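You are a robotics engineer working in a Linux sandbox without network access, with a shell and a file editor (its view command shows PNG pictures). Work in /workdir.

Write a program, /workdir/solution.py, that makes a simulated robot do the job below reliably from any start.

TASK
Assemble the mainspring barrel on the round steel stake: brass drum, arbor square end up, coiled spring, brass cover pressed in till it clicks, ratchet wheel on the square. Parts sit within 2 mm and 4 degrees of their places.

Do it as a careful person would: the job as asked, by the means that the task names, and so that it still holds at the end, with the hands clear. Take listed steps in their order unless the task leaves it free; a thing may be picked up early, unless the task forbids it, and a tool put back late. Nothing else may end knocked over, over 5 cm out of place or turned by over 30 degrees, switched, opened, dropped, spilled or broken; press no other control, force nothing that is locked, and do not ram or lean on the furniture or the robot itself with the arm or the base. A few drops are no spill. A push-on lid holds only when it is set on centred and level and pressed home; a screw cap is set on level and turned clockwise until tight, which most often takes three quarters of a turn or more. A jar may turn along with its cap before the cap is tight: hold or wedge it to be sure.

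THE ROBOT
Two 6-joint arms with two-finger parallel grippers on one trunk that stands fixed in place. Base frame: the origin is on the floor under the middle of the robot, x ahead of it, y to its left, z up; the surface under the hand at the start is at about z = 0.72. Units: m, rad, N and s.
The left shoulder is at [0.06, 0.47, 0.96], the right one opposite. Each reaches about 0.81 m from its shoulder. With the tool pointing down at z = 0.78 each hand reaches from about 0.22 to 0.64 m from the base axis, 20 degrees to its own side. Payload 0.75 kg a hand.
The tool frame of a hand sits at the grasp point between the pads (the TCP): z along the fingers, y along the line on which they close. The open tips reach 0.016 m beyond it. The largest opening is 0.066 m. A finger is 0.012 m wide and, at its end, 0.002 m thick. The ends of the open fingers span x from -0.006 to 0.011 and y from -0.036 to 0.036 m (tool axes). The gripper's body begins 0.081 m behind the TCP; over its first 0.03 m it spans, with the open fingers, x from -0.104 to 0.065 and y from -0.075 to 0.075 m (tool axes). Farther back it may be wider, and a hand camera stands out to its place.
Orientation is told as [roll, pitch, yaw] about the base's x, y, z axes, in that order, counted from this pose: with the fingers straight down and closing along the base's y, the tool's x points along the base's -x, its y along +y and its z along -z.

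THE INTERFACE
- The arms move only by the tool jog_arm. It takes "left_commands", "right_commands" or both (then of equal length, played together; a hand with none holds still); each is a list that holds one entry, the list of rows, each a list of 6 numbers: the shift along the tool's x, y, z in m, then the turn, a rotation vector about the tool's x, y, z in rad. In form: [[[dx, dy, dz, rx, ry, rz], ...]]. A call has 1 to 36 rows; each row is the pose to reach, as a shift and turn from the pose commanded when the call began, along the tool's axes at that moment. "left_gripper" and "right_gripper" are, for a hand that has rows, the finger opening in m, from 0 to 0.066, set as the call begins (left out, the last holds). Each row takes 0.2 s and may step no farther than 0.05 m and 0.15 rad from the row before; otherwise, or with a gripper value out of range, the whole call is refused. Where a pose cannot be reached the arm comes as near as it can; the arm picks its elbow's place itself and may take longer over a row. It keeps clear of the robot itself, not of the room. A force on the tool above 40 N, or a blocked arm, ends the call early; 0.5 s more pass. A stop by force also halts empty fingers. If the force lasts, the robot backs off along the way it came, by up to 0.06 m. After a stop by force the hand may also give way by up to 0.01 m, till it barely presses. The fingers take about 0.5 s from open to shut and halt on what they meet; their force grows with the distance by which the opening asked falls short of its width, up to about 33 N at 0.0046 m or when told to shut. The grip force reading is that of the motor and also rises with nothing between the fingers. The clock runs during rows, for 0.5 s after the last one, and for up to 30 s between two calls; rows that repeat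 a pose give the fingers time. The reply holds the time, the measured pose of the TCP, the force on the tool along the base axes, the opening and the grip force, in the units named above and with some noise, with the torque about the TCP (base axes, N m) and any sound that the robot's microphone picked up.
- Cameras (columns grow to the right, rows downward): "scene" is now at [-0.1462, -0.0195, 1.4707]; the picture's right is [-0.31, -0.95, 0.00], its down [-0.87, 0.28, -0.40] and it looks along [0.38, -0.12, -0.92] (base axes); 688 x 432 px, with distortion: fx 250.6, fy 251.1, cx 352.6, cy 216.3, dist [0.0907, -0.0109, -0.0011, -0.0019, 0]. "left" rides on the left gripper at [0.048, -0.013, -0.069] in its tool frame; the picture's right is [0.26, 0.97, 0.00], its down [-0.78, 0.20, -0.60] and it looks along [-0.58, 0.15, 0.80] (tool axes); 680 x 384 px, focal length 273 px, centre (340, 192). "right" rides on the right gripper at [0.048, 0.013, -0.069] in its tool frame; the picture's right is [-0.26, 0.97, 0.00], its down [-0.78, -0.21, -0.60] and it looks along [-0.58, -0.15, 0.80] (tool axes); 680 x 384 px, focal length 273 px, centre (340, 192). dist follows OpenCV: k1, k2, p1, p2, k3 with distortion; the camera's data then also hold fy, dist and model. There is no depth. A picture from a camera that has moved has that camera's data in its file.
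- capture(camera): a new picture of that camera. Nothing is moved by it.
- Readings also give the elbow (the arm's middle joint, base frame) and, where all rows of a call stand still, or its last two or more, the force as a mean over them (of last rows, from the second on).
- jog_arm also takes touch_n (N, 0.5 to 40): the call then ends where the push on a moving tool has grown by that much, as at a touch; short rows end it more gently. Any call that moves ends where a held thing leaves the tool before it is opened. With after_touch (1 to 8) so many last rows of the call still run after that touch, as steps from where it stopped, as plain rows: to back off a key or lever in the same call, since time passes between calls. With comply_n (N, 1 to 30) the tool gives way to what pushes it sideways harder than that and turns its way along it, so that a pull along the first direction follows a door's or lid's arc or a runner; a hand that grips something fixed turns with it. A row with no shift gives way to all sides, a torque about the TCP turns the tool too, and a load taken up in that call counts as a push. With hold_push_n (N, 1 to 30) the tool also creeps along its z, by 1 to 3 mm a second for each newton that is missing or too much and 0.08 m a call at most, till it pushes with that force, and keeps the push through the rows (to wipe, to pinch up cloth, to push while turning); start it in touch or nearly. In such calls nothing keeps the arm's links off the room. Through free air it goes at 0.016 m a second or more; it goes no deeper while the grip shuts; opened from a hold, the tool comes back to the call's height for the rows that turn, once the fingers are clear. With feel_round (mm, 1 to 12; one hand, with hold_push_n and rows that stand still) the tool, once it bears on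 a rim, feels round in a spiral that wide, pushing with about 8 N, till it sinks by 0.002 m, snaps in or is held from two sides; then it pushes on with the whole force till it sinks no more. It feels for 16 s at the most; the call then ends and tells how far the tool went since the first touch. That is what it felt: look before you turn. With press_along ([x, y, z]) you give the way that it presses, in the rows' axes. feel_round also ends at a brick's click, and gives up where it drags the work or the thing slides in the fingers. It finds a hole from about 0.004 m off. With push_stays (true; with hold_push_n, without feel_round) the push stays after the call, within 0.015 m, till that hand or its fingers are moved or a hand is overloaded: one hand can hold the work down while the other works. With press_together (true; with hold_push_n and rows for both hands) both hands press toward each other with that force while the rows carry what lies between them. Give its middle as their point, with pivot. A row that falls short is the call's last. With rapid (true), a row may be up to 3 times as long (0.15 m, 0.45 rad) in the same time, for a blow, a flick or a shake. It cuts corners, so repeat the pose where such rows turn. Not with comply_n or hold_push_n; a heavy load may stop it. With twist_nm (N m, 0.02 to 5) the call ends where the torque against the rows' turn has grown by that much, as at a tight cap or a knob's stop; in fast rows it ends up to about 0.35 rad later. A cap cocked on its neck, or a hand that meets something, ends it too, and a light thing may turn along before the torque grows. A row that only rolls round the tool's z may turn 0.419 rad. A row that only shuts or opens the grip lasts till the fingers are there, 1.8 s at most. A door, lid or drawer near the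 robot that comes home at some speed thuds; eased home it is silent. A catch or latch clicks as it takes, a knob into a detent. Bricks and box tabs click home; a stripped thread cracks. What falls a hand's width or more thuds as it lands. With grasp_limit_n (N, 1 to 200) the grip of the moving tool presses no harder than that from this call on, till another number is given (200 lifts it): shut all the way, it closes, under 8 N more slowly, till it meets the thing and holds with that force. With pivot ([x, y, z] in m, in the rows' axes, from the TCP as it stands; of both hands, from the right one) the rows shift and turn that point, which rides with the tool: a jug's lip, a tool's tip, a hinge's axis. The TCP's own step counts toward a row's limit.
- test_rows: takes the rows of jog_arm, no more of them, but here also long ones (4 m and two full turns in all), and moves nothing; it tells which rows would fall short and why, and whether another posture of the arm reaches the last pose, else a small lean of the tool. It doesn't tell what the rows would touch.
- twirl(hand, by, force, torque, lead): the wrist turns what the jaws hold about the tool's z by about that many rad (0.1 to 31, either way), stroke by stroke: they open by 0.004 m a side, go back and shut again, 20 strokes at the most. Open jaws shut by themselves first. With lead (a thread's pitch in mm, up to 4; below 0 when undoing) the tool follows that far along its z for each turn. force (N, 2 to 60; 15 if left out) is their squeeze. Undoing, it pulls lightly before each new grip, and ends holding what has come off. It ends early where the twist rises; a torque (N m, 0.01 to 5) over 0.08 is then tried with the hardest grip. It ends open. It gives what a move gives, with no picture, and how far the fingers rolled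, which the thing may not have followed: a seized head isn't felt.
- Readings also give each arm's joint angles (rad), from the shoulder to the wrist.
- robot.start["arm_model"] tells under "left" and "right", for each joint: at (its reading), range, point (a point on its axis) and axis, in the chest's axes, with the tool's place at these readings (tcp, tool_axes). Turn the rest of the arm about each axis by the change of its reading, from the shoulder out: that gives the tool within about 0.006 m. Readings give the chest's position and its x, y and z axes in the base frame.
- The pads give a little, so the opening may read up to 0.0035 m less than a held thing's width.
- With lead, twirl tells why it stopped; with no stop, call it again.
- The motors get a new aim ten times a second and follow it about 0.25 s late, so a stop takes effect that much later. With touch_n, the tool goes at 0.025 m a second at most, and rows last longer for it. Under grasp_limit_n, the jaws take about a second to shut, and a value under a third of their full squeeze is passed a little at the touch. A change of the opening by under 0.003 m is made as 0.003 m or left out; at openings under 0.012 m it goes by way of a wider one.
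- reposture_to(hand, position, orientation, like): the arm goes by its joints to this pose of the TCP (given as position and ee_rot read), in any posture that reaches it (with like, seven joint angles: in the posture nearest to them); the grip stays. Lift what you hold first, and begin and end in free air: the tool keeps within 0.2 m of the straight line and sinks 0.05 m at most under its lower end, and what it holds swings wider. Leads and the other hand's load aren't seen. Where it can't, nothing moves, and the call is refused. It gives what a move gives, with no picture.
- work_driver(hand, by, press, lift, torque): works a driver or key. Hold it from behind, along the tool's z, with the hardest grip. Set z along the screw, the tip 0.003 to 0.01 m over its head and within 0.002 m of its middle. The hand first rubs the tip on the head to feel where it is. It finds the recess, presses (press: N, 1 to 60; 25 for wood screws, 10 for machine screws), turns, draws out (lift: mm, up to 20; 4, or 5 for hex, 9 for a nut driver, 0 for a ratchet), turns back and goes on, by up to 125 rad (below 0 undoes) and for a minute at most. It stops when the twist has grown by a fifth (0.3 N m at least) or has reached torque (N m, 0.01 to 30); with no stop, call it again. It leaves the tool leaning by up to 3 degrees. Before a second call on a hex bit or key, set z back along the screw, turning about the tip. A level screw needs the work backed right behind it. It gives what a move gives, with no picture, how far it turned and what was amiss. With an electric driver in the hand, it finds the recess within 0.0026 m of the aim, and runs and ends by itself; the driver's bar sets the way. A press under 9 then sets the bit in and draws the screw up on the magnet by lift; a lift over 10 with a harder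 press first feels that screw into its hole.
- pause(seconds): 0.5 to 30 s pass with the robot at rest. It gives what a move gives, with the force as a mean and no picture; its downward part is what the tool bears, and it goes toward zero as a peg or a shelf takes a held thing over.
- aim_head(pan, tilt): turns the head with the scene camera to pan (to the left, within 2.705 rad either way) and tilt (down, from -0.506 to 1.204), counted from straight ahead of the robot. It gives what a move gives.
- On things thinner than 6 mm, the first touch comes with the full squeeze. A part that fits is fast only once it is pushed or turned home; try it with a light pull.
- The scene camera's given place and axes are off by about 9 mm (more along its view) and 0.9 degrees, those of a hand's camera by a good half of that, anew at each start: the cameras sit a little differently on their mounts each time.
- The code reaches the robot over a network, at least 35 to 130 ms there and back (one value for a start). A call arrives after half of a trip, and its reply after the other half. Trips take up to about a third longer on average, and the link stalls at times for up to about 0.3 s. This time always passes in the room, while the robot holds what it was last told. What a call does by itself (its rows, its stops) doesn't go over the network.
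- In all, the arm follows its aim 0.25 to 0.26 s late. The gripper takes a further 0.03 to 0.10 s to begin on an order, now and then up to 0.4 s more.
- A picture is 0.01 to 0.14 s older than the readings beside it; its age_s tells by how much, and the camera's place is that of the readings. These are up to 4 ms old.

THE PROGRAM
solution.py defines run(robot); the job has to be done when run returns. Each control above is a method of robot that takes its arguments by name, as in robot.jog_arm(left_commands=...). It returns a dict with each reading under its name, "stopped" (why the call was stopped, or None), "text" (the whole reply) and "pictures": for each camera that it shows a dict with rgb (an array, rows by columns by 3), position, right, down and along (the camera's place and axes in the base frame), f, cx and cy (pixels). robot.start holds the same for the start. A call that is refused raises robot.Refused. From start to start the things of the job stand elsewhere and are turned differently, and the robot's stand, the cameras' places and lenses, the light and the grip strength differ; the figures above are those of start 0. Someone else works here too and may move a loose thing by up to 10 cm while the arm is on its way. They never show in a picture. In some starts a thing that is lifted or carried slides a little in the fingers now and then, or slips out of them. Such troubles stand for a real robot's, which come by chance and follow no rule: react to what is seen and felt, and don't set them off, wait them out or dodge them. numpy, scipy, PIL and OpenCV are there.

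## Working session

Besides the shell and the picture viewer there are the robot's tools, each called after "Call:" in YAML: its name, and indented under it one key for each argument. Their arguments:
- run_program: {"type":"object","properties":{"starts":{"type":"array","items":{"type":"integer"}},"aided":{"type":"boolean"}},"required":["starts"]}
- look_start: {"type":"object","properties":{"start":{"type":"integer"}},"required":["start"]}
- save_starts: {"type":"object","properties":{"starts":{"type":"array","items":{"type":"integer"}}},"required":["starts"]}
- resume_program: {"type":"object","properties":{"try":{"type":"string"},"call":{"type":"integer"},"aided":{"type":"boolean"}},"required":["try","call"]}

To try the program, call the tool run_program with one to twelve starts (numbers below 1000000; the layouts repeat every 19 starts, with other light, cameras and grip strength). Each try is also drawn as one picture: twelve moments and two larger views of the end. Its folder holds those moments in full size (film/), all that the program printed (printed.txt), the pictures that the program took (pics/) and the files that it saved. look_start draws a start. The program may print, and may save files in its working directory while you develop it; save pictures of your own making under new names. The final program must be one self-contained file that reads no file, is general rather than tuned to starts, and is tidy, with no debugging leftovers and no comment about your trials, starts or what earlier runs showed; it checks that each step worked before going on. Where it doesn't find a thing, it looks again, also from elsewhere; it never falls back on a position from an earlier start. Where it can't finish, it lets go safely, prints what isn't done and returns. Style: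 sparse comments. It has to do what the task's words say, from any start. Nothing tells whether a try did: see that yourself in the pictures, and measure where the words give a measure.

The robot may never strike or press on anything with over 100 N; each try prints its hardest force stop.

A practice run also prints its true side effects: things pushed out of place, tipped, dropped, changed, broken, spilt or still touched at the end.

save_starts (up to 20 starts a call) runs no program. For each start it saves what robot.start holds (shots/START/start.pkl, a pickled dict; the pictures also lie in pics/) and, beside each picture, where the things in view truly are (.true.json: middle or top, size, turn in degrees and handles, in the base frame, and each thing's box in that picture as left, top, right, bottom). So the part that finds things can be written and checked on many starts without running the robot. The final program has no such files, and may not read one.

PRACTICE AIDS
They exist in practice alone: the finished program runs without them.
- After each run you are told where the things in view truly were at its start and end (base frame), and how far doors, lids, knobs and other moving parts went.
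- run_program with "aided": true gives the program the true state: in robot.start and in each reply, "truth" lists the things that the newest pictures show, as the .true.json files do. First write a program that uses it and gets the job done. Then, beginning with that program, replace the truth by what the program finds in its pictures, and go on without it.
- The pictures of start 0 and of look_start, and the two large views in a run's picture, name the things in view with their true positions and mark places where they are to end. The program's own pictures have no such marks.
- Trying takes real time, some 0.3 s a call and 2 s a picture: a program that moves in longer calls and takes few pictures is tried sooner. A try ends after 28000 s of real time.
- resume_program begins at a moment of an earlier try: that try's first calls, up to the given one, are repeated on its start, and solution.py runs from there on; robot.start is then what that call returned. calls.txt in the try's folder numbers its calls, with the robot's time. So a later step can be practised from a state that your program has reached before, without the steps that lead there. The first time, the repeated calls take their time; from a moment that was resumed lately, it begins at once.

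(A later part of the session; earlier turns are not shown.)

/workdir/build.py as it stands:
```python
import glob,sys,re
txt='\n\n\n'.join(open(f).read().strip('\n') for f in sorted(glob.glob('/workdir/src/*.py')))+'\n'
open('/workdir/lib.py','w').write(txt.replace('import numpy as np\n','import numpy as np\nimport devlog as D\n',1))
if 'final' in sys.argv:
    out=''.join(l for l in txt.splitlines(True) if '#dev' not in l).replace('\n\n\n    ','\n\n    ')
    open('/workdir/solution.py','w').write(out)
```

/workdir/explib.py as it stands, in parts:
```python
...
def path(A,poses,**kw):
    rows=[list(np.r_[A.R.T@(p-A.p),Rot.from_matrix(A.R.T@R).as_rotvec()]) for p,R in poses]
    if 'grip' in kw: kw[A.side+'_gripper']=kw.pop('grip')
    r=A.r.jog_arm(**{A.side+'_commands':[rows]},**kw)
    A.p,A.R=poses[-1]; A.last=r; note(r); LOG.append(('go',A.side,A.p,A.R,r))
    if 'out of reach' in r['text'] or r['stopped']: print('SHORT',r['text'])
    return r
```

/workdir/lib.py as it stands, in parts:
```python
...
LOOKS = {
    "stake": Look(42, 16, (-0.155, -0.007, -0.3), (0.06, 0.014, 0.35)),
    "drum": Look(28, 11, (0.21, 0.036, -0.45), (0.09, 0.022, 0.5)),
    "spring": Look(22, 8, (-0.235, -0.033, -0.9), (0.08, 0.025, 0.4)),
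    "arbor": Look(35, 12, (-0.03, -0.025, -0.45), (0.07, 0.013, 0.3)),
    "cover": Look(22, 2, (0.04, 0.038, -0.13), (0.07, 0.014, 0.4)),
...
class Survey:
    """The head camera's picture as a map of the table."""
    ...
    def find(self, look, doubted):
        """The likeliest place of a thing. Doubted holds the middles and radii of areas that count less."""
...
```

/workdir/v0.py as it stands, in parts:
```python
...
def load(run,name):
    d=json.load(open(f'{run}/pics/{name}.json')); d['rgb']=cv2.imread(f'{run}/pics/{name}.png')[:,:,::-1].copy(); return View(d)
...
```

```bash
cd /workdir; ls runs | tail -30; ls runs/067_start272 runs/067_start272/pics | head -120; cat runs/067_start272/printed.txt
```

```text
065_start250
065_start251
065_start252
065_start253
065_start254
065_start255
066_start256
066_start257
066_start258
066_start259
066_start260
066_start261
066_start262
066_start263
066_start264
066_start265
066_start266
066_start267
067_start268
067_start269
067_start270
067_start271
067_start272
067_start273
067_start274
067_start275
067_start276
067_start277
067_start278
067_start279
runs/067_start272:
calls.txt
film
film.png
pics
printed.txt
solution.py

runs/067_start272/pics:
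000_left.json
000_left.png
000_right.json
000_right.png
000_scene.json
000_scene.png
005_left.json
005_left.png
007_left.json
007_left.png
012_right.json
012_right.png
014_right.json
014_right.png
016_scene.json
016_scene.png
021_right.json
021_right.png
024_right.json
024_right.png
027_right.json
027_right.png
029_right.json
029_right.png
033_right.json
033_right.png
036_right.json
036_right.png
039_right.json
039_right.png
056_right.json
056_right.png
060_right.json
060_right.png
062_right.json
062_right.png
072_right.json
072_right.png
076_right.json
076_right.png
080_right.json
080_right.png
101_right.json
101_right.png
118_right.json
118_right.png
122_scene.json
122_scene.png
129_right.json
129_right.png
133_scene.json
133_scene.png
136_right.json
136_right.png
140_scene.json
140_scene.png
143_right.json
143_right.png
147_scene.json
147_scene.png
152_right.json
152_right.png
156_scene.json
156_scene.png
161_right.json
161_right.png
165_scene.json
165_scene.png
168_right.json
168_right.png
172_scene.json
172_scene.png
176_right.json
176_right.png
180_scene.json
180_scene.png
184_right.json
184_right.png
188_scene.json
188_scene.png
192_right.json
192_right.png
196_scene.json
196_scene.png
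199_right.json
199_right.png
202_scene.json
202_scene.png
210_right.json
210_right.png
214_scene.json
214_scene.png
218_right.json
218_right.png
Trying again, because the right arm stopped short: stopped in row 6 (right hand): the held thing left the tool; the commanded pose is now the measured one.
Trying again, because the arbor was not found within reach.
Trying again, because the arbor was not found within reach.
Trying again, because the arbor was not found within reach.
Trying again, because the arbor was not found within reach.
Trying again, because the arbor was not found within reach.
Trying again, because the arbor was not found within reach.
Trying again, because the arbor was not found within reach.
Trying again, because the arbor was not found within reach.
Trying again, because the arbor was not found within reach.
Trying again, because the arbor was not found within reach.
Trying again, because the arbor was not found within reach.
Trying again, because the arbor was not found within reach.
Not done: arbor, spring, cover, ratchet, because the arbor was not found within reach.
```

```bash
cd /workdir; cat src/g_survey.py src/h_job.py
```

```text
# The overview from the head camera

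TABLE = 720.0
WOOD = np.array([0.15, -0.002, 6.26])
# A thing's radius and middle height; its tint against the table's (red over blue, green, lightness) and its spread.
Look = namedtuple("Look", "radius height tint spread")
LOOKS = {
    "stake": Look(42, 16, (-0.155, -0.007, -0.3), (0.06, 0.014, 0.35)),
    "drum": Look(28, 11, (0.21, 0.036, -0.45), (0.09, 0.022, 0.5)),
    "spring": Look(22, 8, (-0.235, -0.033, -0.9), (0.08, 0.025, 0.4)),
    "arbor": Look(35, 12, (-0.03, -0.025, -0.45), (0.07, 0.013, 0.3)),
    "cover": Look(22, 2, (0.04, 0.038, -0.13), (0.07, 0.014, 0.4)),
    "ratchet": Look(16, 3, (-0.13, -0.005, -0.2), (0.06, 0.014, 0.4)),
}
LOOKS.update({"toppled " + name: LOOKS[name]._replace(height=10) for name in HUBBED})
LOOKS["toppled arbor"] = LOOKS["ratchet"]._replace(radius=8, height=10)


def tints(rgb):
    red, green, blue = np.moveaxis(rgb, -1, 0)
    total = red + green + blue + 30
    return np.stack([(red - blue) / total, (green - (red + blue) / 2) / total, np.log(total)], -1)


def blue_share(view, points):
    uv = view.project(points)
    free = sample(view.free, uv).ravel() > 0
    return (free & (tints(sample(view.rgb, uv))[:, 0, 0] < 0.02)).sum() / max(free.sum(), 1)


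def clutter_around(view, camera, spot):
    """The points a little over the table, around a spot, at which the picture shows something other than wood."""
    warmth, _, lightness = np.moveaxis(tints(cv2.GaussianBlur(view.rgb, (0, 0), 1.5)), -1, 0)
    lit = (lightness > 5.4) & (view.free > 0)
    other = lit & (warmth < 0.3 * np.median(warmth[lit] if lit.any() else 0))
    other = cv2.erode(other.astype(np.uint8), np.ones((7, 7), np.uint8))
    points = np.r_[spot[:2], TABLE] + np.vstack([circle(r, 25, r) for r in range(15, 70, 5)])
    return points[sample(other, view.project(apply(inv(camera), points))).ravel() > 0]


def ring_mean(image, inner, outer):
    """Around each pixel. Complex values are directions at twice their angle, and count as far as they point outward."""
    span = np.arange(-int(outer) - 1, int(outer) + 2)
    z = span + 1j * span[:, None]
    kernel = 1.0 * (np.abs(z) >= inner) * (np.abs(z) <= outer)
    kernel = kernel / kernel.sum() * (np.exp(2j * np.angle(z)) if np.iscomplexobj(image) else 1)
    return cv2.filter2D(image.real, -1, kernel.real) + cv2.filter2D(image.imag, -1, kernel.imag)


class Survey:
    """The head camera's picture as a map of the table."""

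    CELL = 2.0

    def __init__(self, picture):
        camera = camera_pose(picture)
        self.eye = camera[:3, 3]
        x, y = np.mgrid[190:760:self.CELL, -500:500:self.CELL]
        self.grid = np.dstack([x, y, np.full_like(x, TABLE)])
        rays = (self.grid - self.eye).reshape(-1, 3) @ camera[:3, :3]
        distortion = np.array(picture.get("dist", np.zeros(5)), float)
        uv = cv2.projectPoints(rays, np.zeros(3), np.zeros(3), camera_matrix(picture), distortion)[0]
        top = sample(picture["rgb"].astype(np.float32), uv.reshape(*x.shape, 2))
        gx, gy = slopes(cv2.GaussianBlur(top @ COLOUR_AXES.T, (0, 0), 1.0))
        self.edges = ((gx + 1j * gy) ** 2).sum(2) / ((gx ** 2 + gy ** 2).sum(2) + 9)
        self.tint = tints(top)
        # Glare and cast change the bright wood more than they change the things on it.
        wood = np.median(self.tint[(x > 300) & (x < 600) & (np.abs(y) < 300)], axis=0)
        self.tint -= WOOD + (wood - WOOD) * [0.7, 0.5, 0.7]
        self.handy = np.clip((720 - np.maximum(x + 60, np.hypot(x - 60, np.abs(y) - 470))) / 60, 0.05, 1)

    def find(self, look, doubted):
        """The likeliest place of a thing. Doubted holds the middles and radii of areas that count less."""
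        alike = np.exp(-0.5 * (((self.tint - look.tint) / look.spread) ** 2).sum(2)).astype(np.float32)
        r = look.radius / self.CELL
        inside, around = ring_mean(alike, 0, r), ring_mean(alike, 1.1 * r + 2, 1.1 * r + 8)
        response = np.maximum(inside - 1.5 * around, 0.3 * inside)
        response *= self.handy * ring_mean(self.edges, 0.85 * r - 0.7, 1.15 * r + 0.7)
        feet = self.grid + (self.eye - self.grid) * [1, 1, 0] * look.height / (self.eye[2] - TABLE)
        for point, radius in doubted:
            response[apart(np.moveaxis(feet, -1, 0), point) < radius] *= 0.2
        self.peak, self.response, self.feet = response.max(), response, feet  #dev
        return feet.reshape(-1, 3)[response.argmax()]
# The job

class Job:
    """Keeps where the things are, and takes the parts to the stake one by one."""

    def __init__(self, robot):
        self.robot = robot
        self.hands = self.fitter, self.helper = [Hand(robot, side) for side in ("left", "right")]
        self.places = {}
        self.seats = {"stake": np.eye(4)}
        self.doubted = {name: [] for name in LOOKS}
        self.sighted, self.handled = set(), set()
        self.survey_error = np.zeros(3)
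        self.stake_yaw = None
        self.footprints = []
        self.clutter = NOTHING
        self.done = []
        self.setbacks = 0

    # Finding things

    def survey(self, names):
        for hand in self.hands:
            hand.park()
        self.robot.aim_head(pan=0.25 * np.sin(2.0 * self.setbacks), tilt=0.95)
        table = Survey(self.robot.capture(camera="scene")["pictures"]["scene"])
        for name in names:
            others = [(T[:3, 3], 25 + 0.5 * LOOKS[n].radius)
                      for n, T in self.places.items() if n != name and n in LOOKS]
            look = LOOKS["drum"]._replace(height=38) if name == "stake" and "drum" in self.seats else LOOKS[name]
            spot = table.find(look, [(p - self.survey_error, r) for p, r in self.doubted[name] + others])
            spot = spot + self.survey_error + UP * 10 * (name == "arbor")
            # What seems to lie at the edge of the arms' reach is looked at from a little nearer by.
            inward = min(((hand.chain.shoulder - spot) * [1, 1, 0] for hand in self.hands), key=np.linalg.norm)
            self.places[name] = pose(p=spot + unit(inward) * np.clip(np.linalg.norm(inward) - 675, 0, 30))
            self.sighted.discard(name)
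            D.log("survey", name, self.places[name][:3, 3], table.peak, D.truth(name))  #dev

    def shape(self, name):
        if name == "stake":
            return Group([(SHAPES[n], T) for n, T in self.seats.items()])
        return SHAPES["arbor in block" if name == "arbor" and name not in self.handled else name]

    def obstacles(self, *without):
        things = [apply(T, self.shape(name).corners()) for name, T in self.places.items() if name not in without]
        return np.vstack([NOTHING, *things])

    def crowd(self, name):
        """The obstacles around a part, with the other things that have been seen or felt there."""
        return np.vstack([self.obstacles(name), self.clutter])

    def refind(self, hand, view, name, reach, depth, tilt, least=1.0, guise=None, leans=NOTHING):
        """Updates a thing's place from a picture, where it may show in another guise. Tells whether it was there."""
        guise, place = guise or name, self.places[name]
        if len(leans):
            place = pose(p=place[:3, 3] + 10 * UP)
        elif guise == "spring" or guise.startswith("toppled"):
            tilt = 0.002
        fit, T = recognise(view, guise, self.shape(guise), inv(hand.camera) @ place, reach, depth, tilt, leans)
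        if guise == "arbor":
            fit = min(fit, view.score(ARBOR_OVER_BLOCK, T) / 0.18)
        if guise in HUBBED and reach > 20:
            fit = min(fit, view.score(SHAPES[guise + " hub"], T) / 0.08)
        spot = apply(hand.camera, T[:3, 3])
        # A look-alike of another size seems to hover, or to be sunk in the table.
        mistaken = abs(spot[2] - place[2, 3]) > 25 and (abs(spot[2] - TABLE) > 10 or fit < 1.45)
        if reach > 60:
            mistaken |= any(apart(spot, U[:3, 3]) < 25 for n, U in self.places.items() if n not in (name, "block"))
        if name.split()[-1] in self.handled and apart(spot, self.places["stake"][:3, 3]) < 20:
            mistaken |= spot[2] < self.places["stake"][2, 3] + PARTS[name.split()[-1]].seat - 8
            mistaken |= name == "ratchet" and fit < 1
            mistaken |= "cover" in name and blue_share(view, apply(T, circle(16, 2.6))) > 0.5
        if fit > least and not mistaken:
            if upright(hand.camera @ T):
                hand.level(T)
            del self.places[name]
            self.places[guise] = hand.camera @ T
        D.log("refind", guise, fit, mistaken, "d", (hand.camera @ T - place)[:3, 3], "sag", np.degrees(rotvec(hand.sag[:3, :3])), "at", (hand.camera @ T)[:3, 3])  #dev
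        return fit > least and not mistaken

    def seek(self, hand, view, name):
        """Looks for a thing far and wide. One that has been in the fingers may lie either way up, or aslant."""
        part, spot = name.split()[-1], self.places[name][:3, 3]
        guises, faint = [part], name == "stake" and self.done or name == "arbor" and name in self.handled
        searches = [(45, 10, 0.85 if faint else 0.78 if part == "ratchet" else 1.0, NOTHING), (130, 10, 1.45, NOTHING)]
        if part in self.handled and spot[2] < TABLE + 100:
            guises += ["toppled " + part] * (part in TOPPLED)
            searches += [(45, 20, 1.2, LEANS)] * (part != "arbor")
            gap = apart(spot, self.places["stake"][:3, 3])
            if gap < 100:
                self.refind(hand, view, "stake", 30, 10, 0.07)
            if gap < 200 and spot[2] < self.places["stake"][2, 3] + 32:
                stack = apply(inv(hand.camera) @ self.places["stake"], self.shape("stake").corners())
                view = view.without(view.hull(stack))
        for reach, depth, least, leans in searches:
            for guise in guises:
                if self.refind(hand, view, name, reach, depth, 0.07, least, guise, leans):
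                    self.sighted.add(guise)
                    if self.setbacks and name != "stake" and self.places[guise][2, 3] < TABLE + 20:
                        self.note_clutter(hand, view, guise)
                    if guise != name:
                        raise Trouble(f"the {part} lies another way up")
                    return
        raise Lost(name)

    def note_clutter(self, hand, view, name):
        outline = view.hull(apply(inv(hand.camera) @ self.places[name], self.shape(name).corners()))
        seen = clutter_around(view.without(outline, 4), hand.camera, self.places[name][:3, 3])
        self.clutter = np.vstack([self.clutter, seen])

    def hold_at_stake(self):
        return self.fitter.held if self.fitter.cargo else planned_hold(self.fitter, "cover", self.places["stake"])

    def beside_stake(self, yaw):
        """The fitting hand's pose from which it sees the stake past its part."""
        hand = self.fitter
        gap = 18 + LOOKS[hand.cargo].radius + 8 * (self.setbacks % 3) if hand.cargo else 20
        aside = rot(UP * yaw) @ [0.8, -0.6 * hand.outward, 0] * gap
        return stance(yaw, self.places["stake"][:3, 3] + aside + UP * CLEAR, self.hold_at_stake())

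    def plan_stake_yaw(self):
        hand, stake = self.fitter, self.places["stake"]
        name, held, yaws = hand.cargo or "drum", self.hold_at_stake(), YAWS
        if name == "ratchet":
            yaws = heading(stake @ self.seats["arbor"]) - heading(stance(0, UP, held) @ held) + YAWS[::12]
        self.stake_yaw = self.choose_yaw(
            hand, "stake", lambda y: [self.beside_stake(y), stance(y, stake[:3, 3] + UP * PARTS[name].seat, held)],
            self.obstacles("stake", name), PARTS[name].width + 14, yaws, self.stake_yaw)

    def inspect(self):
        """Looks at the stake from just beside its axis. Returns the fit and the pose on the stake of each part."""
        hand = self.fitter
        for again in range(4):
            spot = self.places["stake"][:3, 3]
            planned = self.stake_yaw is not None and hand.joints_for(self.beside_stake(self.stake_yaw)) is not None
            if again or hand.cargo or not planned:
                self.plan_stake_yaw()
            hand.travel(self.beside_stake(self.stake_yaw), None if hand.cargo else 66)
            view = hand.look_past_cargo()
            self.seek(hand, view, "stake")
            if apart(spot, self.places["stake"][:3, 3]) < 15:
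                break
        found = {name: self.fit_on_stake(view, name) for name in self.seats if name != "spring"}
        stake = found.pop("stake")[1]
        found = {name: (fit, inv(stake) @ T) for name, (fit, T) in found.items()}
        if "spring" in self.seats:
            drum = stake @ self.seats["drum"]
            coil, rim = (blue_share(view, apply(drum, circle(r, z, 48))) for r, z in ((16, 18.7), (25, 23.2)))
            found["spring"] = 1.5 * coil, lifted(PARTS["spring"].seat if rim < 0.05 else RIM - 3)
        self.places["stake"] = hand.camera @ stake
        for name, (fit, S) in found.items():
            D.log("  seat", name, fit, S[:3, 3], "tilt", np.degrees(S[:2, 2]), "spin", np.degrees(heading(self.places["stake"] @ S)), D.truth(name))  #dev
            if fit > 1 and apart(S[:3, 3], (0, 0)) < 2:
                self.seats[name] = pose(S[:3, :3], np.r_[S[:2, 3], PARTS[name].seat])
        D.show(view, [(self.shape("stake"), inv(hand.camera) @ self.places["stake"])], "stack")  #dev
        return found

    def fit_on_stake(self, view, name):
        screens = [(SHAPES[n], inv(self.seats[name]) @ T) for n, T in self.seats.items() if n != name]
        T = inv(self.fitter.camera) @ self.places["stake"] @ self.seats[name]
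        spin = 0.1 if name in KEYED else 1e-4
        if name == "arbor":
            prior = Prior(T, 0.2, 0.1, 0.04, spin, 12)
        else:
            prior = Prior(T, 1, 0.2 if name == "stake" else 2, 5e-4, spin)
        score, T = view.settle(Group([(SHAPES[name], np.eye(4))], screens), T, prior)
        return score / (0.2 if name == "ratchet" else 0.28), T

    def take_bearings(self):
        """Finds the stake, and from two sights of it how the fitting hand is turned against its readings."""
        hand, guess = self.fitter, self.places["stake"][:3, 3]
        self.inspect()
        error = (self.places["stake"][:3, 3] - guess) * [1, 1, 0]
        if np.linalg.norm(error) < 45:
            self.survey_error = self.survey_error + error
            self.places.update({n: shifted(T, error) for n, T in self.places.items() if n != "stake"})
        sights = []
        for way in (-1, 1):
            spot = self.places["stake"][:3, 3] + UP * CLEAR + way * 25 * hand.frame[:3, 1]
            hand.glide(stance(self.stake_yaw, spot, self.hold_at_stake()))
            if self.refind(hand, hand.look(), "stake", 12, 3, 0.02):
                sights.append(complex(*(hand.frame - self.places["stake"])[:2, 3]))
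                sights.append(complex(*hand.frame[:2, 3]))
        if len(sights) == 4:
            turn = np.angle((sights[3] - sights[1]) / (sights[2] - sights[0]))
< truncated lines 269-356 >
...r else 0)

        def over(z, yaw):
            return stance(yaw, self.places[name][:3, 3] + UP * z, held)

        yaw = None
        for again in range(4):
            high = max(65, TABLE + CLEAR + 10 - part.grasp - self.places[name][2, 3])
            yaw = self.choose_yaw(
                hand, name, lambda y: [over(high, y), over(0, y)], self.crowd(name), opening, YAWS, yaw, extra)
            way = np.abs(hand.joints_for(over(high, yaw)) - hand.q).max()
            if again and way < 0.4 and apart(hand.frame[:3, 3], over(0, yaw)[:3, 3]) < 30:
                break
            hand.travel(over(high, yaw), grip=66)
            self.seek(hand, hand.look(), name)
            if not upright(self.places[name]):
                self.lift_clear(name)
        if clearance(over(0, yaw), opening, self.obstacles(name)) < 1:
            self.lift_clear(name)
        hand.glide(over(part.top + 12 - part.grasp, yaw))
        if not self.refind(hand, hand.look(), name, 12, 4, 0.02):
            raise Lost(name)
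        # For a low hold the finger tips go down till they rest on the part's disc, or on the table.
        hover, end = (10, -6) if part.grasp < 6 else (7, 0)
        for give in (4.5, 6, 7.5):
            hand.glide(over(hover, yaw), 4, opening)
            if not self.refind(hand, hand.look(), name, 4, 2, 0.02):
                raise Lost(name)
            hand.trim(over(hover - 4, yaw)[:3, 3], (0, 0, 0), 1.5)
            hand.sink(over(end, yaw), give=give)
            miss = (hand.frame - over(0, yaw))[:3, 3] @ rot(UP * yaw)
            D.log("grasp miss", miss)  #dev
            self.expect_down(hand, name, over(0, yaw))
            if np.all(np.abs(miss) < [2.8, 4.5, 2.8]):
                return hand.grip(name, self.places[name])
        raise Trouble(f"the fingers did not get to the {name}")

    def pick(self, hand, name):
        self.grasp(hand, name)
        self.footprints += [T[:2, 3] for n, T in self.places.items() if n in (name, "stake") or name == "drum"]
        if name == "arbor":
            self.places.setdefault("block", self.places[name] @ lifted(-10))
        self.handled.add(name)
        hand.rise(TABLE + CLEAR)
        hand.look_past_cargo()

    def turn_up(self, name):
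        """One hand takes a part that has fallen over, and holds it upright for the other."""
        toppled = "toppled " + name
        self.places.pop(name, None)
        place = self.places[toppled]

        def unfitness(hand):
            hold, yaws = planned_hold(hand, toppled, place), [heading(place)] if name == "arbor" else YAWS[::2]
            ways = [[stance(y, place[:3, 3] + UP * z, hold) for z in (CLEAR, 0)] for y in yaws]
            cost = min(effort(hand, frames, self.obstacles(toppled), 66) for frames in ways)
            return not hand.cargo, cost + 2 * (hand is self.fitter), apart(hand.chain.shoulder, place[:3, 3])

        giver, taker = sorted(self.hands, key=unfitness)
        taker.park()
        if not giver.cargo:
            self.grasp(giver, toppled)
        giver.rise(TABLE + CLEAR)
        held, spot = giver.held @ TOPPLED[name], np.array([350, -40 * giver.outward, TABLE + 320])
        yaw = self.choose_yaw(giver, toppled, lambda y: [stance(y, spot, held)] * 2, NOTHING, 0,
                              extra=lambda y: -3 * stance(y, spot, held)[0, 2])
        giver.travel(stance(yaw, spot, held))
        self.places[name] = pose(p=spot)
        sags = taker.sags
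        try:
            self.grasp(taker, name)
        finally:
            taker.sags = sags
        giver.let_go()
        del self.places[toppled]
        taker.rise(spot[2] + 80)
        giver.park()
        taker.look_past_cargo()

    def free_spot(self, hand):
        """A bare spot for the hand's part, among the places where things have stood and within easy reach."""
        name = hand.cargo
        outline = cv2.convexHull(np.array(self.footprints, np.float32))
        obstacles, options = self.obstacles(name), []
        for x, y in np.mgrid[200:700:20, -300:300:20].reshape(2, -1).T.astype(float):
            spot = np.array([x, y, TABLE])
            faults = [60 - apart(obstacles.T, spot).min(), -cv2.pointPolygonTest(outline, (x, y), True) - 10,
                      apart(self.fitter.chain.shoulder, spot) - 600, apart(hand.chain.shoulder, spot) - 620, 350 - x]
            options.append((np.maximum(faults, 0) @ [0.3, 0.3, 0.05, 0.05, 0.04], spot))

        def ease(spot):
            holds = planned_hold(self.fitter, name, pose(p=spot), self.places["stake"]), hand.held
            return -sum(min(effort(arm, [stance(yaw, spot, held)], obstacles, 66) for yaw in YAWS[::2])
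                        for arm, held in zip((self.fitter, hand), holds))

        return best((ease(spot) - fault, spot) for fault, spot in sorted(options, key=lambda option: option[0])[:30])[1]

    def put_back(self, hand):
        origin = self.places[hand.cargo][:3, 3]
        bare = origin[2] < TABLE + 15 and apart(self.obstacles(hand.cargo).T, origin).min() > 50
        self.put_down(hand, origin if bare and hand.cargo != "arbor" else self.free_spot(hand))

    def put_down(self, hand, spot):
        name = hand.cargo
        D.log("spot", spot)  #dev
        yaw = self.choose_yaw(hand, name, lambda y: [stance(y, spot + UP * z, hand.held) for z in (CLEAR, 0)],
                              self.obstacles(name), PARTS[name].width + 14, so_far=heading(hand.frame))
        hand.travel(stance(yaw, spot + UP * CLEAR, hand.held))
        hand.glide(stance(yaw, spot + UP * 25, hand.held))
        if hand.sink(stance(yaw, spot - UP * 35, hand.held), hand.held[:3, 3]):
            raise Trouble("the table was not felt")
        self.places[name] = hand.frame @ hand.held
        hand.relax()
        hand.let_go()
        hand.rise(TABLE + CLEAR)

    def fetch(self, name):
        if "toppled " + name in self.places:
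            self.turn_up(name)
        elif not self.helper.cargo and name != "arbor":
            far, near = (apart(self.places[name][:3, 3], hand.chain.shoulder) for hand in (self.fitter, self.helper))
            if far > max(660, near):
                self.fitter.park()
                self.pick(self.helper, name)
        if self.helper.cargo:
            self.put_down(self.helper, self.free_spot(self.helper))
        self.helper.park()
        if not self.fitter.cargo:
            self.pick(self.fitter, name)

    # Fitting

    def axis_point(self, name, z):
        """The point, z over the table, on the axis that the part goes onto."""
        stake = self.places["stake"]
        if name in ("cover", "ratchet") and z > 62:
            point = apply(stake @ self.seats["arbor"], UP * PARTS["arbor"].top)
        else:
            point = (stake @ self.seats.get("drum", np.eye(4)))[:3, 3]
        return np.r_[point[:2], stake[2, 3] + z]

    def over_axis(self, z):
        """The fitting hand's pose that has its part on the axis, z over the table."""
        hand = self.fitter
        frame = stance(self.stake_yaw, self.axis_point(hand.cargo, z), hand.held)
        if hand.cargo == "ratchet":
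            turn = wrap(heading(self.places["stake"] @ self.seats["arbor"]) - heading(frame @ hand.held), np.pi / 2)
            frame = stance(self.stake_yaw + turn, self.axis_point(hand.cargo, z), hand.held)
        return frame

    def height(self):
        return (self.fitter.frame @ self.fitter.held - self.places["stake"])[2, 3]

    def state(self, tag):  #dev
        hand = self.fitter  #dev
        D.log(tag, (hand.frame @ hand.held)[:3, 3] - self.axis_point(hand.cargo, 0), "lag", 1000 * (hand.q - hand.aim), hand.reply[hand.side + "_contact_force"])  #dev

    def line_up(self, z, within, offset=np.zeros(3)):
        """Has the part hover on the axis, clear of a height."""
        hand = self.fitter
        hand.glide(self.over_axis(z + 5), step=4)
        if not self.refind(hand, hand.look_past_cargo(), "stake", 6, 1, 0.002, least=0.8):
            raise Trouble("the stake was not seen past the part")
        hand.trim(self.axis_point(hand.cargo, z + 1) + offset, hand.held[:3, 3], within)

    def enter(self, name):
        hand, part = self.fitter, PARTS[name]
        self.inspect()
        if name == "spring":
            self.line_up(PARTS["arbor"].seat + PARTS["arbor"].top, 1.5)
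        elif part.entry < 70:
            hand.glide(self.over_axis(CLEAR - 20))
        for attempt in range(5):
            offset = rot(UP * 2.1 * attempt)[0] * 0.7 * (attempt > 1)
            self.line_up(part.entry, 0.5, offset)
            for stirring in (False, True):
                if stirring:
                    hand.stir(self.axis_point(name, part.entry) + offset, hand.held[:3, 3], 1.5)
                inside = self.over_axis(SPRING_RELEASE if name == "spring" else part.entry - 8)
                hand.sink(shifted(inside, offset), hand.held[:3, 3])
                self.state("stirred" if stirring else "down")  #dev
                if name == "arbor":
                    hand.look_past_cargo()
                if self.height() < part.entry - (4.5 if name == "spring" else 2.5):
                    return
        raise Misfit(f"the {name} did not go in")

    def press(self):
        """Presses ever harder till the cover clicks. If it is cocked on the rim, eases off and stirs it level."""
        hand = self.fitter
        for steps in (6, 9, 12):
            if steps > 6 and not hand.snapped:
                hand.relax()
                hand.stir(self.axis_point("cover", 0), hand.held[:3, 3], 2.0)
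                self.state("eased")  #dev
            for _ in range(steps):
                if hand.snapped or hand.force > 32:
                    break
                step = hand.lean_on(-2.5 * UP, hand.held[:3, 3])
                try:
                    hand.send([hand.aim + step * s for s in (0.33, 0.67, 1)])
                except Trouble:
                    if not hand.snapped:
                        raise
                self.state("press")  #dev

    def seat(self, name):
        hand, part = self.fitter, PARTS[name]
        hand.snapped = False
        for force in (0, 1.5, 2.5):
            if force:
                hand.stir(self.axis_point(name, 0), hand.held[:3, 3], force)
            hand.sink(self.over_axis(SPRING_RELEASE if name == "spring" else part.seat - 5), hand.held[:3, 3])
            self.state("end")  #dev
            if name == "spring" or self.height() < part.seat + (4.5 if name == "cover" else 2.5):
                break
        if name == "cover":
            self.press()
        hand.relax()
        if name == "spring":
            D.log("over rim", hand.lowest() - self.places["stake"][2, 3] - RIM)  #dev
            hand.inch_up(self.places["stake"][2, 3] + RIM + 0.8)
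        if name == "ratchet":
            hand.trim(self.places["stake"][:3, 3], hand.held[:3, 3], 0.4)
            self.state("centred")  #dev
        self.leave_on_stake(name)
        hand.let_go({"arbor": 6, "spring": 3.5}.get(name, 14))
        hand.rise(TABLE + CLEAR)

    def leave_on_stake(self, name):
        turn = heading(inv(self.places["stake"]) @ self.fitter.frame @ self.fitter.held)
        self.seats[name] = spun(turn) @ lifted(PARTS[name].seat)
        del self.places[name]

    def check(self, name):
        """Looks whether a part sits in its place; if not, it counts as loose again."""
        part = PARTS[name]
        for _ in range(2):
            fit, S = self.inspect()[name]
            slack = {"ratchet": 3.5, "cover": 4 if self.fitter.snapped else 1}.get(name, 2.5)
            if fit > 1 and apart(S[:3, 3], (0, 0)) < 2 and S[2, 3] < part.seat + slack:
                return
        del self.seats[name]
        self.places[name] = self.places["stake"] @ (S if fit > 1 else lifted((part.entry + part.seat) / 2))
        raise Trouble(f"the {name} is not in its place")

    def recover(self, trouble):
        D.log("TROUBLE", repr(trouble))  #dev
        print(f"Trying again, because {trouble}.")
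        stopped = any(hand.astray for hand in self.hands)
        for hand in self.hands:
            if hand.cargo and not hand.holds():
                name, spot = hand.cargo, (hand.frame @ hand.held)[:3, 3]
                self.places[name] = pose(p=np.r_[spot[:2], TABLE])
                if hand is self.fitter and name in ORDER and apart(spot, self.places["stake"][:3, 3]) < 25:
                    self.leave_on_stake(name)
                hand.let_go()
            # A stop resets the commanded pose of both arms.
            hand.astray = stopped
            hand.resync()
            hand.rise(TABLE + CLEAR)
        if isinstance(trouble, Lost) and "toppled " + trouble.name not in self.places:
            if trouble.name not in self.sighted or self.setbacks > 3:
                self.doubted[trouble.name] = self.doubted[trouble.name][-2:] + [(self.places[trouble.name][:3, 3], 35)]
            if trouble.name in self.handled and self.setbacks % 4 == 3:
                self.places[trouble.name] = self.places["stake"] @ lifted(RIM - 5)
            else:
                self.survey([trouble.name])
        for hand in self.hands:
            if hand.cargo and (isinstance(trouble, Misfit) or self.setbacks % 4 == 0):
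                self.put_back(hand)

    def persist(self, step, *args):
        trouble = None
        for self.setbacks in range(13):
            try:
                if trouble:
                    self.recover(trouble)
                return step(*args)
            except (Trouble, self.robot.Refused, np.linalg.LinAlgError) as new:
                trouble = new
        raise trouble

    def fit(self, name):
        if name not in self.seats:
            if self.fitter.cargo != name:
                self.fetch(name)
            self.enter(name)
            self.seat(name)
        self.check(name)

    def assemble(self):
        for hand in self.hands:
            self.persist(hand.get_ready)
        self.survey(("stake", "drum", "spring", "arbor", "cover", "ratchet"))
        self.fitter, self.helper = sorted(self.hands, key=lambda hand: sum(
            apart(hand.chain.shoulder, self.places[name][:3, 3]) for name in ("stake", "arbor")))
        self.persist(self.take_bearings)
        for name in ORDER:
            D.log("=====", name)  #dev
            D.checkpoint(self, name)  #dev
            self.persist(self.fit, name)
            self.done.append(name)
            self.clutter = NOTHING
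        self.persist(self.fitter.park)

    def give_up(self):
        """Puts down what the hands hold, on a bare spot or else where they are, and takes them away."""
        for hand in self.hands:
            for put in (self.put_back, Hand.set_down, None):
                    hand.resync()
                    hand.rise(TABLE + CLEAR)
                    if not hand.holds():
                        hand.park()
                    elif put:
                        put(hand)
```

```bash
cd /workdir; sed -n 185,290p src/h_job.py; cat runs/067_start272/calls.txt | cut -c1-170 | sed -n 100,160p; cat tmp/pcrop.py
```

```text
            turn = np.angle((sights[3] - sights[1]) / (sights[2] - sights[0]))
            hand.sag = hand.sag @ pose(rot(hand.frame[2, :3] * turn))
            hand.sags = [(hand.q, hand.sag)]
            D.log("yaw error", np.degrees(turn))  #dev

    # Fetching

    def whim(self, yaw):
        """A cost that grows and shifts with each setback, so that other ways of turning the hand get their turn."""
        return 0.5 * self.setbacks * (1 + np.sin(3 * yaw + 2 * self.setbacks))

    def choose_yaw(self, hand, name, frames_at, obstacles, opening, yaws=YAWS, so_far=None, extra=lambda yaw: 0.0):
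        """The best way to turn the hand at a thing, for the poses that go with it."""
        options = []
        for yaw in yaws:
            cost = effort(hand, frames_at(yaw), obstacles, opening)
            if cost < np.inf:
                cost += extra(yaw) - (so_far is not None and abs(wrap(yaw - so_far)) < 0.1)
                options.append((cost + self.whim(yaw), yaw))
        for cost, yaw in sorted(options):
            high, low = frames_at(yaw)
            if cost < np.inf and hand.reaches([high, shifted(low, -15 * UP)]):
                D.log("yaw", hand.side, yaw, "cost", cost, hand.joints_for(low))  #dev
                return yaw
        raise Misfit("no pose of the hand reaches there") if hand.cargo else Lost(name)

    def square_cost(self, yaw, held):
        """The effort of setting the ratchet wheel on the arbor's square, if it is picked up at this yaw."""
        stake = self.places["stake"]
        yaw += heading(stake @ self.seats["arbor"]) - heading(self.places["ratchet"])
        points = [stake[:3, 3] + UP * z for z in (CLEAR, PARTS["ratchet"].seat)]
        return min(effort(self.fitter, [stance(yaw + turn, p, held) for p in points], NOTHING, 0)
                   for turn in YAWS[::12])

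    def expect_down(self, hand, name, frame):
        """If the fingers have come to rest on something well over this pose, remembers it as an obstacle."""
        if (hand.frame - frame)[2, 3] > 9:
            tips = np.vstack([finger_corners(hand.width, side, 0) for side in (-1, 1)])
            self.clutter = np.vstack([self.clutter, apply(hand.frame, tips)])
            raise Trouble(f"something is in the way over the {name}")

    def lift_clear(self, name):
        """Takes a part that leans on something, or lies hard by it, to a bare spot."""
        on_stake = apart(self.places[name][:3, 3], self.places["stake"][:3, 3]) < 15
        if "arbor" in name or on_stake or any(hand.cargo for hand in self.hands):
            return
        opening = opening_for(name) if upright(self.places[name]) else min(66, 2 * LOOKS[name].radius + 16)
        obstacles, options = self.crowd(name), []

        def over(z):
            return stance(yaw, apply(self.places[name], UP * LOOKS[name].height) + UP * z, held)

        for hand, yaw, lean in itertools.product(self.hands, YAWS, (0.15, 0.3, 0.45, 0.6, 0.75)):
            held = inv(pose(rot([0, lean, 0]), (-1, 0, -2)))
            askew = 100 * (over(0)[:3, 1] @ self.places[name][:3, 2]) ** 2
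            cost = effort(hand, [over(CLEAR), over(0)], obstacles, opening) + askew + self.whim(yaw)
            options.append((-cost, hand, yaw, held))
        _, hand, yaw, held = best(options)
        D.log("lift clear", hand.side, _, yaw, np.arccos(held[2, 2]), clearance(over(0), opening, obstacles), D.truth(name))  #dev
        (self.helper if hand is self.fitter else self.fitter).park()
        hand.travel(over(CLEAR), 66)
        self.seek(hand, hand.look(), name)
        hand.glide(over(40))
        self.refind(hand, hand.look(), name, 12, 4, 0.04)
        hand.set_grip(opening)
        hand.sink(over(20))
        hand.trim(over(15)[:3, 3], (0, 0, 0), 1.5)
        hand.sink(over(-1))
        hand.relax()
        self.expect_down(hand, name, over(4))
        hand.set_grip(0, 6)
        D.log("lift grip", hand.width, (hand.frame - over(0))[:3, 3], D.truth(name))  #dev
        hand.cargo, hand.held = name, held
        if hand.holds():
            hand.rise(TABLE + CLEAR + 15)
            self.put_down(hand, self.free_spot(hand))
            self.places[name] = pose(p=np.r_[self.places[name][:2, 3], TABLE])
        raise Trouble(f"the {name} did not lie free")

    def grasp(self, hand, name):
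        part = PARTS[name]
        held = planned_hold(hand, name, self.places[name], self.places["stake" if hand is self.fitter else name])
        opening = opening_for(name)

        def extra(yaw):
            if name == "toppled arbor":
                return 100 * wrap(yaw - heading(self.places[name])) ** 2
            cost = sum(5 * np.cos(yaw - heading(other.frame)) ** 2 for other in self.hands if other.cargo)
            return cost + (self.square_cost(yaw, held) if name == "ratchet" and hand is self.fitter else 0)

        def over(z, yaw):
            return stance(yaw, self.places[name][:3, 3] + UP * z, held)

        yaw = None
        for again in range(4):
            high = max(65, TABLE + CLEAR + 10 - part.grasp - self.places[name][2, 3])
            yaw = self.choose_yaw(
                hand, name, lambda y: [over(high, y), over(0, y)], self.crowd(name), opening, YAWS, yaw, extra)
            way = np.abs(hand.joints_for(over(high, yaw)) - hand.q).max()
            if again and way < 0.4 and apart(hand.frame[:3, 3], over(0, yaw)[:3, 3]) < 30:
                break
            hand.travel(over(high, yaw), grip=66)
            self.seek(hand, hand.look(), name)
            if not upright(self.places[name]):
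                self.lift_clear(name)
        if clearance(over(0, yaw), opening, self.obstacles(name)) < 1:
100 141.2 s jog_arm
101 142.5 s aim_head
102 142.6 s capture
103 142.9 s test_rows
104 143.0 s test_rows
105 143.1 s test_rows
106 151.1 s jog_arm
107 151.9 s jog_arm
108 152.0 s capture
109 166.4 s jog_arm
110 167.8 s aim_head
111 167.9 s capture
112 168.2 s test_rows
113 172.0 s jog_arm
114 172.2 s capture
115 181.3 s jog_arm
116 182.6 s aim_head
117 182.7 s capture
118 182.9 s test_rows
119 190.4 s jog_arm
120 190.5 s capture
121 203.5 s jog_arm
122 204.8 s aim_head
123 204.9 s capture
124 205.2 s test_rows
125 205.3 s test_rows
126 205.4 s test_rows
127 212.5 s jog_arm
128 212.6 s capture
129 225.4 s jog_arm
130 226.8 s aim_head
131 226.9 s capture
132 227.2 s test_rows
133 227.3 s test_rows
134 235.2 s jog_arm
135 236.0 s jog_arm
136 236.1 s capture
137 250.9 s jog_arm
138 252.0 s aim_head
139 252.1 s capture
140 252.4 s test_rows
141 256.3 s jog_arm
142 256.4 s capture
143 266.3 s jog_arm
144 267.6 s aim_head
145 267.7 s capture
146 268.1 s test_rows
147 268.2 s test_rows
148 275.2 s jog_arm
149 275.3 s capture
150 289.4 s jog_arm
151 290.8 s aim_head
152 290.9 s capture
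153 291.2 s test_rows
154 291.3 s test_rows
155 298.2 s jog_arm
156 298.3 s capture
157 311.4 s jog_arm
158 312.6 s aim_head
159 312.7 s capture
160 313.0 s test_rows
import sys,cv2,numpy as np,glob
# pcrop.py cols scale run n n n [box]
cols,sc,run=int(sys.argv[1]),float(sys.argv[2]),sys.argv[3]
box=(170,60,510,384); ims=[]
for a in sys.argv[4:]:
    if ',' in a: box=tuple(map(int,a.split(','))); continue
    f=glob.glob(f'runs/{run}/pics/{int(a):03d}_*.png')[0]
    im=cv2.imread(f)[box[1]:box[3],box[0]:box[2]]
    im=cv2.resize(im,None,fx=sc,fy=sc,interpolation=cv2.INTER_CUBIC).copy(); cv2.putText(im,a,(2,12),0,.45,(255,0,255)); ims.append(im)
H=max(i.shape[0] for i in ims); W=max(i.shape[1] for i in ims)
ims=[np.pad(i,((0,H-i.shape[0]),(0,W-i.shape[1]),(0,0))) for i in ims]+[np.zeros((H,W,3),np.uint8)]*(-len(ims)%cols)
cv2.imwrite('tmp/s.png',np.vstack([np.hstack(ims[i:i+cols]) for i in range(0,len(ims),cols)]))
```

View /workdir/runs/067_start272/film.png

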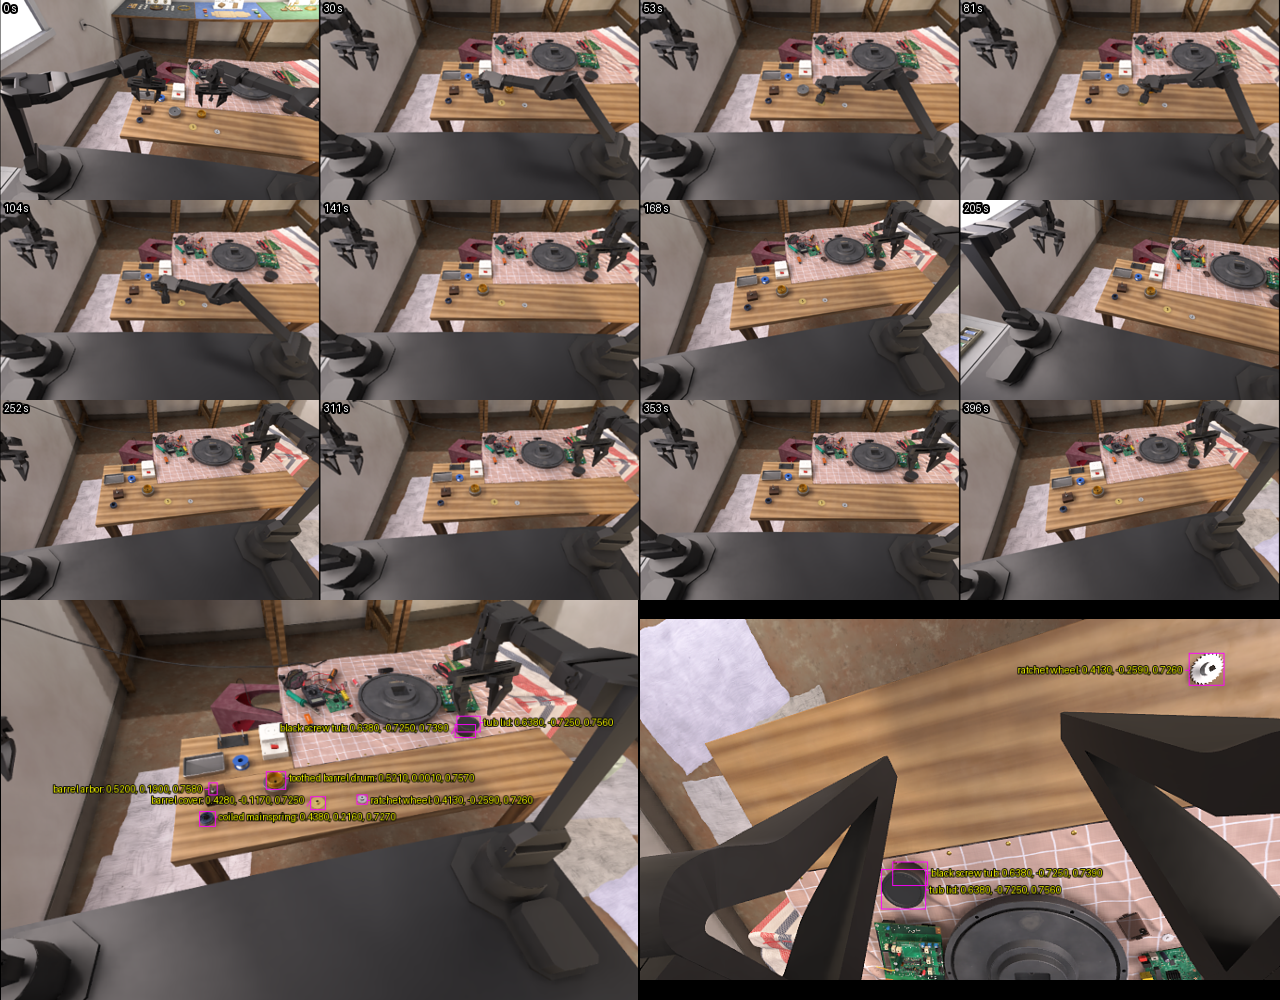

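```bash
cd /workdir; python3 build.py; cat > tmp/sv272.py <<'E'
import sys,json,glob,cv2,numpy as np
sys.path.insert(0,'.')
import lib
from lib import *
run=sys.argv[1]
tx=np.array(eval(sys.argv[2]))
name=sys.argv[3] if len(sys.argv)>3 else 'arbor'
for f in sorted(glob.glob(f'runs/{run}/pics/*_scene.png'))[1:]:
    j=json.load(open(f[:-3]+'json'))
    j['rgb']=cv2.imread(f)[...,::-1]
    try:
        s=Survey(j)
    except Exception as e:
        print(j.keys()); raise
    p=s.find(LOOKS[name],[])
    d=np.hypot(*(s.feet[...,:2]-tx).transpose(2,0,1))
    near=d<30
    i=np.argmax(np.where(near,s.response,-9))
    q=s.feet.reshape(-1,3)[i]
    dd=np.hypot(*(s.feet[...,:2]-q[:2]).transpose(2,0,1))
    print(f[-13:],p.round(),round(s.peak,4),'true',q.round(),s.response.ravel()[i].round(4),'tint',np.median(s.tint[dd<20],0).round(3))
E
python3 tmp/sv272.py 067_start272 520,190
```

```text
016_scene.png [238. -18. 720.] 0.0595 true [494. 185. 720.] 0.0397 tint [ 0.   -0.04 -0.75]
122_scene.png [238. -12. 720.] 0.061 true [492. 181. 720.] 0.0403 tint [ 0.   -0.04 -0.75]
133_scene.png [240. -22. 720.] 0.0605 true [496. 187. 720.] 0.0396 tint [ 0.   -0.04 -0.78]
140_scene.png [240.  73. 720.] 0.0583 true [496. 187. 720.] 0.0422 tint [ 0.   -0.04 -0.76]
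147_scene.png [236. -12. 720.] 0.057 true [492. 181. 720.] 0.0381 tint [ 0.   -0.04 -0.77]
156_scene.png [240. -22. 720.] 0.0599 true [498. 187. 720.] 0.0398 tint [ 0.   -0.04 -0.74]
165_scene.png [240. -22. 720.] 0.0595 true [498. 187. 720.] 0.0388 tint [-0.   -0.04 -0.74]
172_scene.png [236. -12. 720.] 0.0572 true [492. 183. 720.] 0.0424 tint [-0.   -0.04 -0.75]
180_scene.png [240. -20. 720.] 0.06 true [496. 187. 720.] 0.0423 tint [ 0.   -0.04 -0.76]
188_scene.png [240. -22. 720.] 0.0614 true [496. 187. 720.] 0.0392 tint [ 0.   -0.04 -0.77]
196_scene.png [236. -12. 720.] 0.0607 true [492. 183. 720.] 0.0378 tint [ 0.   -0.04 -0.75]
202_scene.png [238.  75. 720.] 0.0586 true [494. 185. 720.] 0.0399 tint [ 0.   -0.04 -0.76]
214_scene.png [242. -22. 720.] 0.0587 true [498. 187. 720.] 0.0424 tint [ 0.   -0.04 -0.74]
```

```bash
cd /workdir; python3 tmp/pcrop.py 4 0.45 067_start272 0,0,680,384 118 129 136 143 152 161 168 176 184 192 199 210 218 16 122
```

```text
(no output)
```

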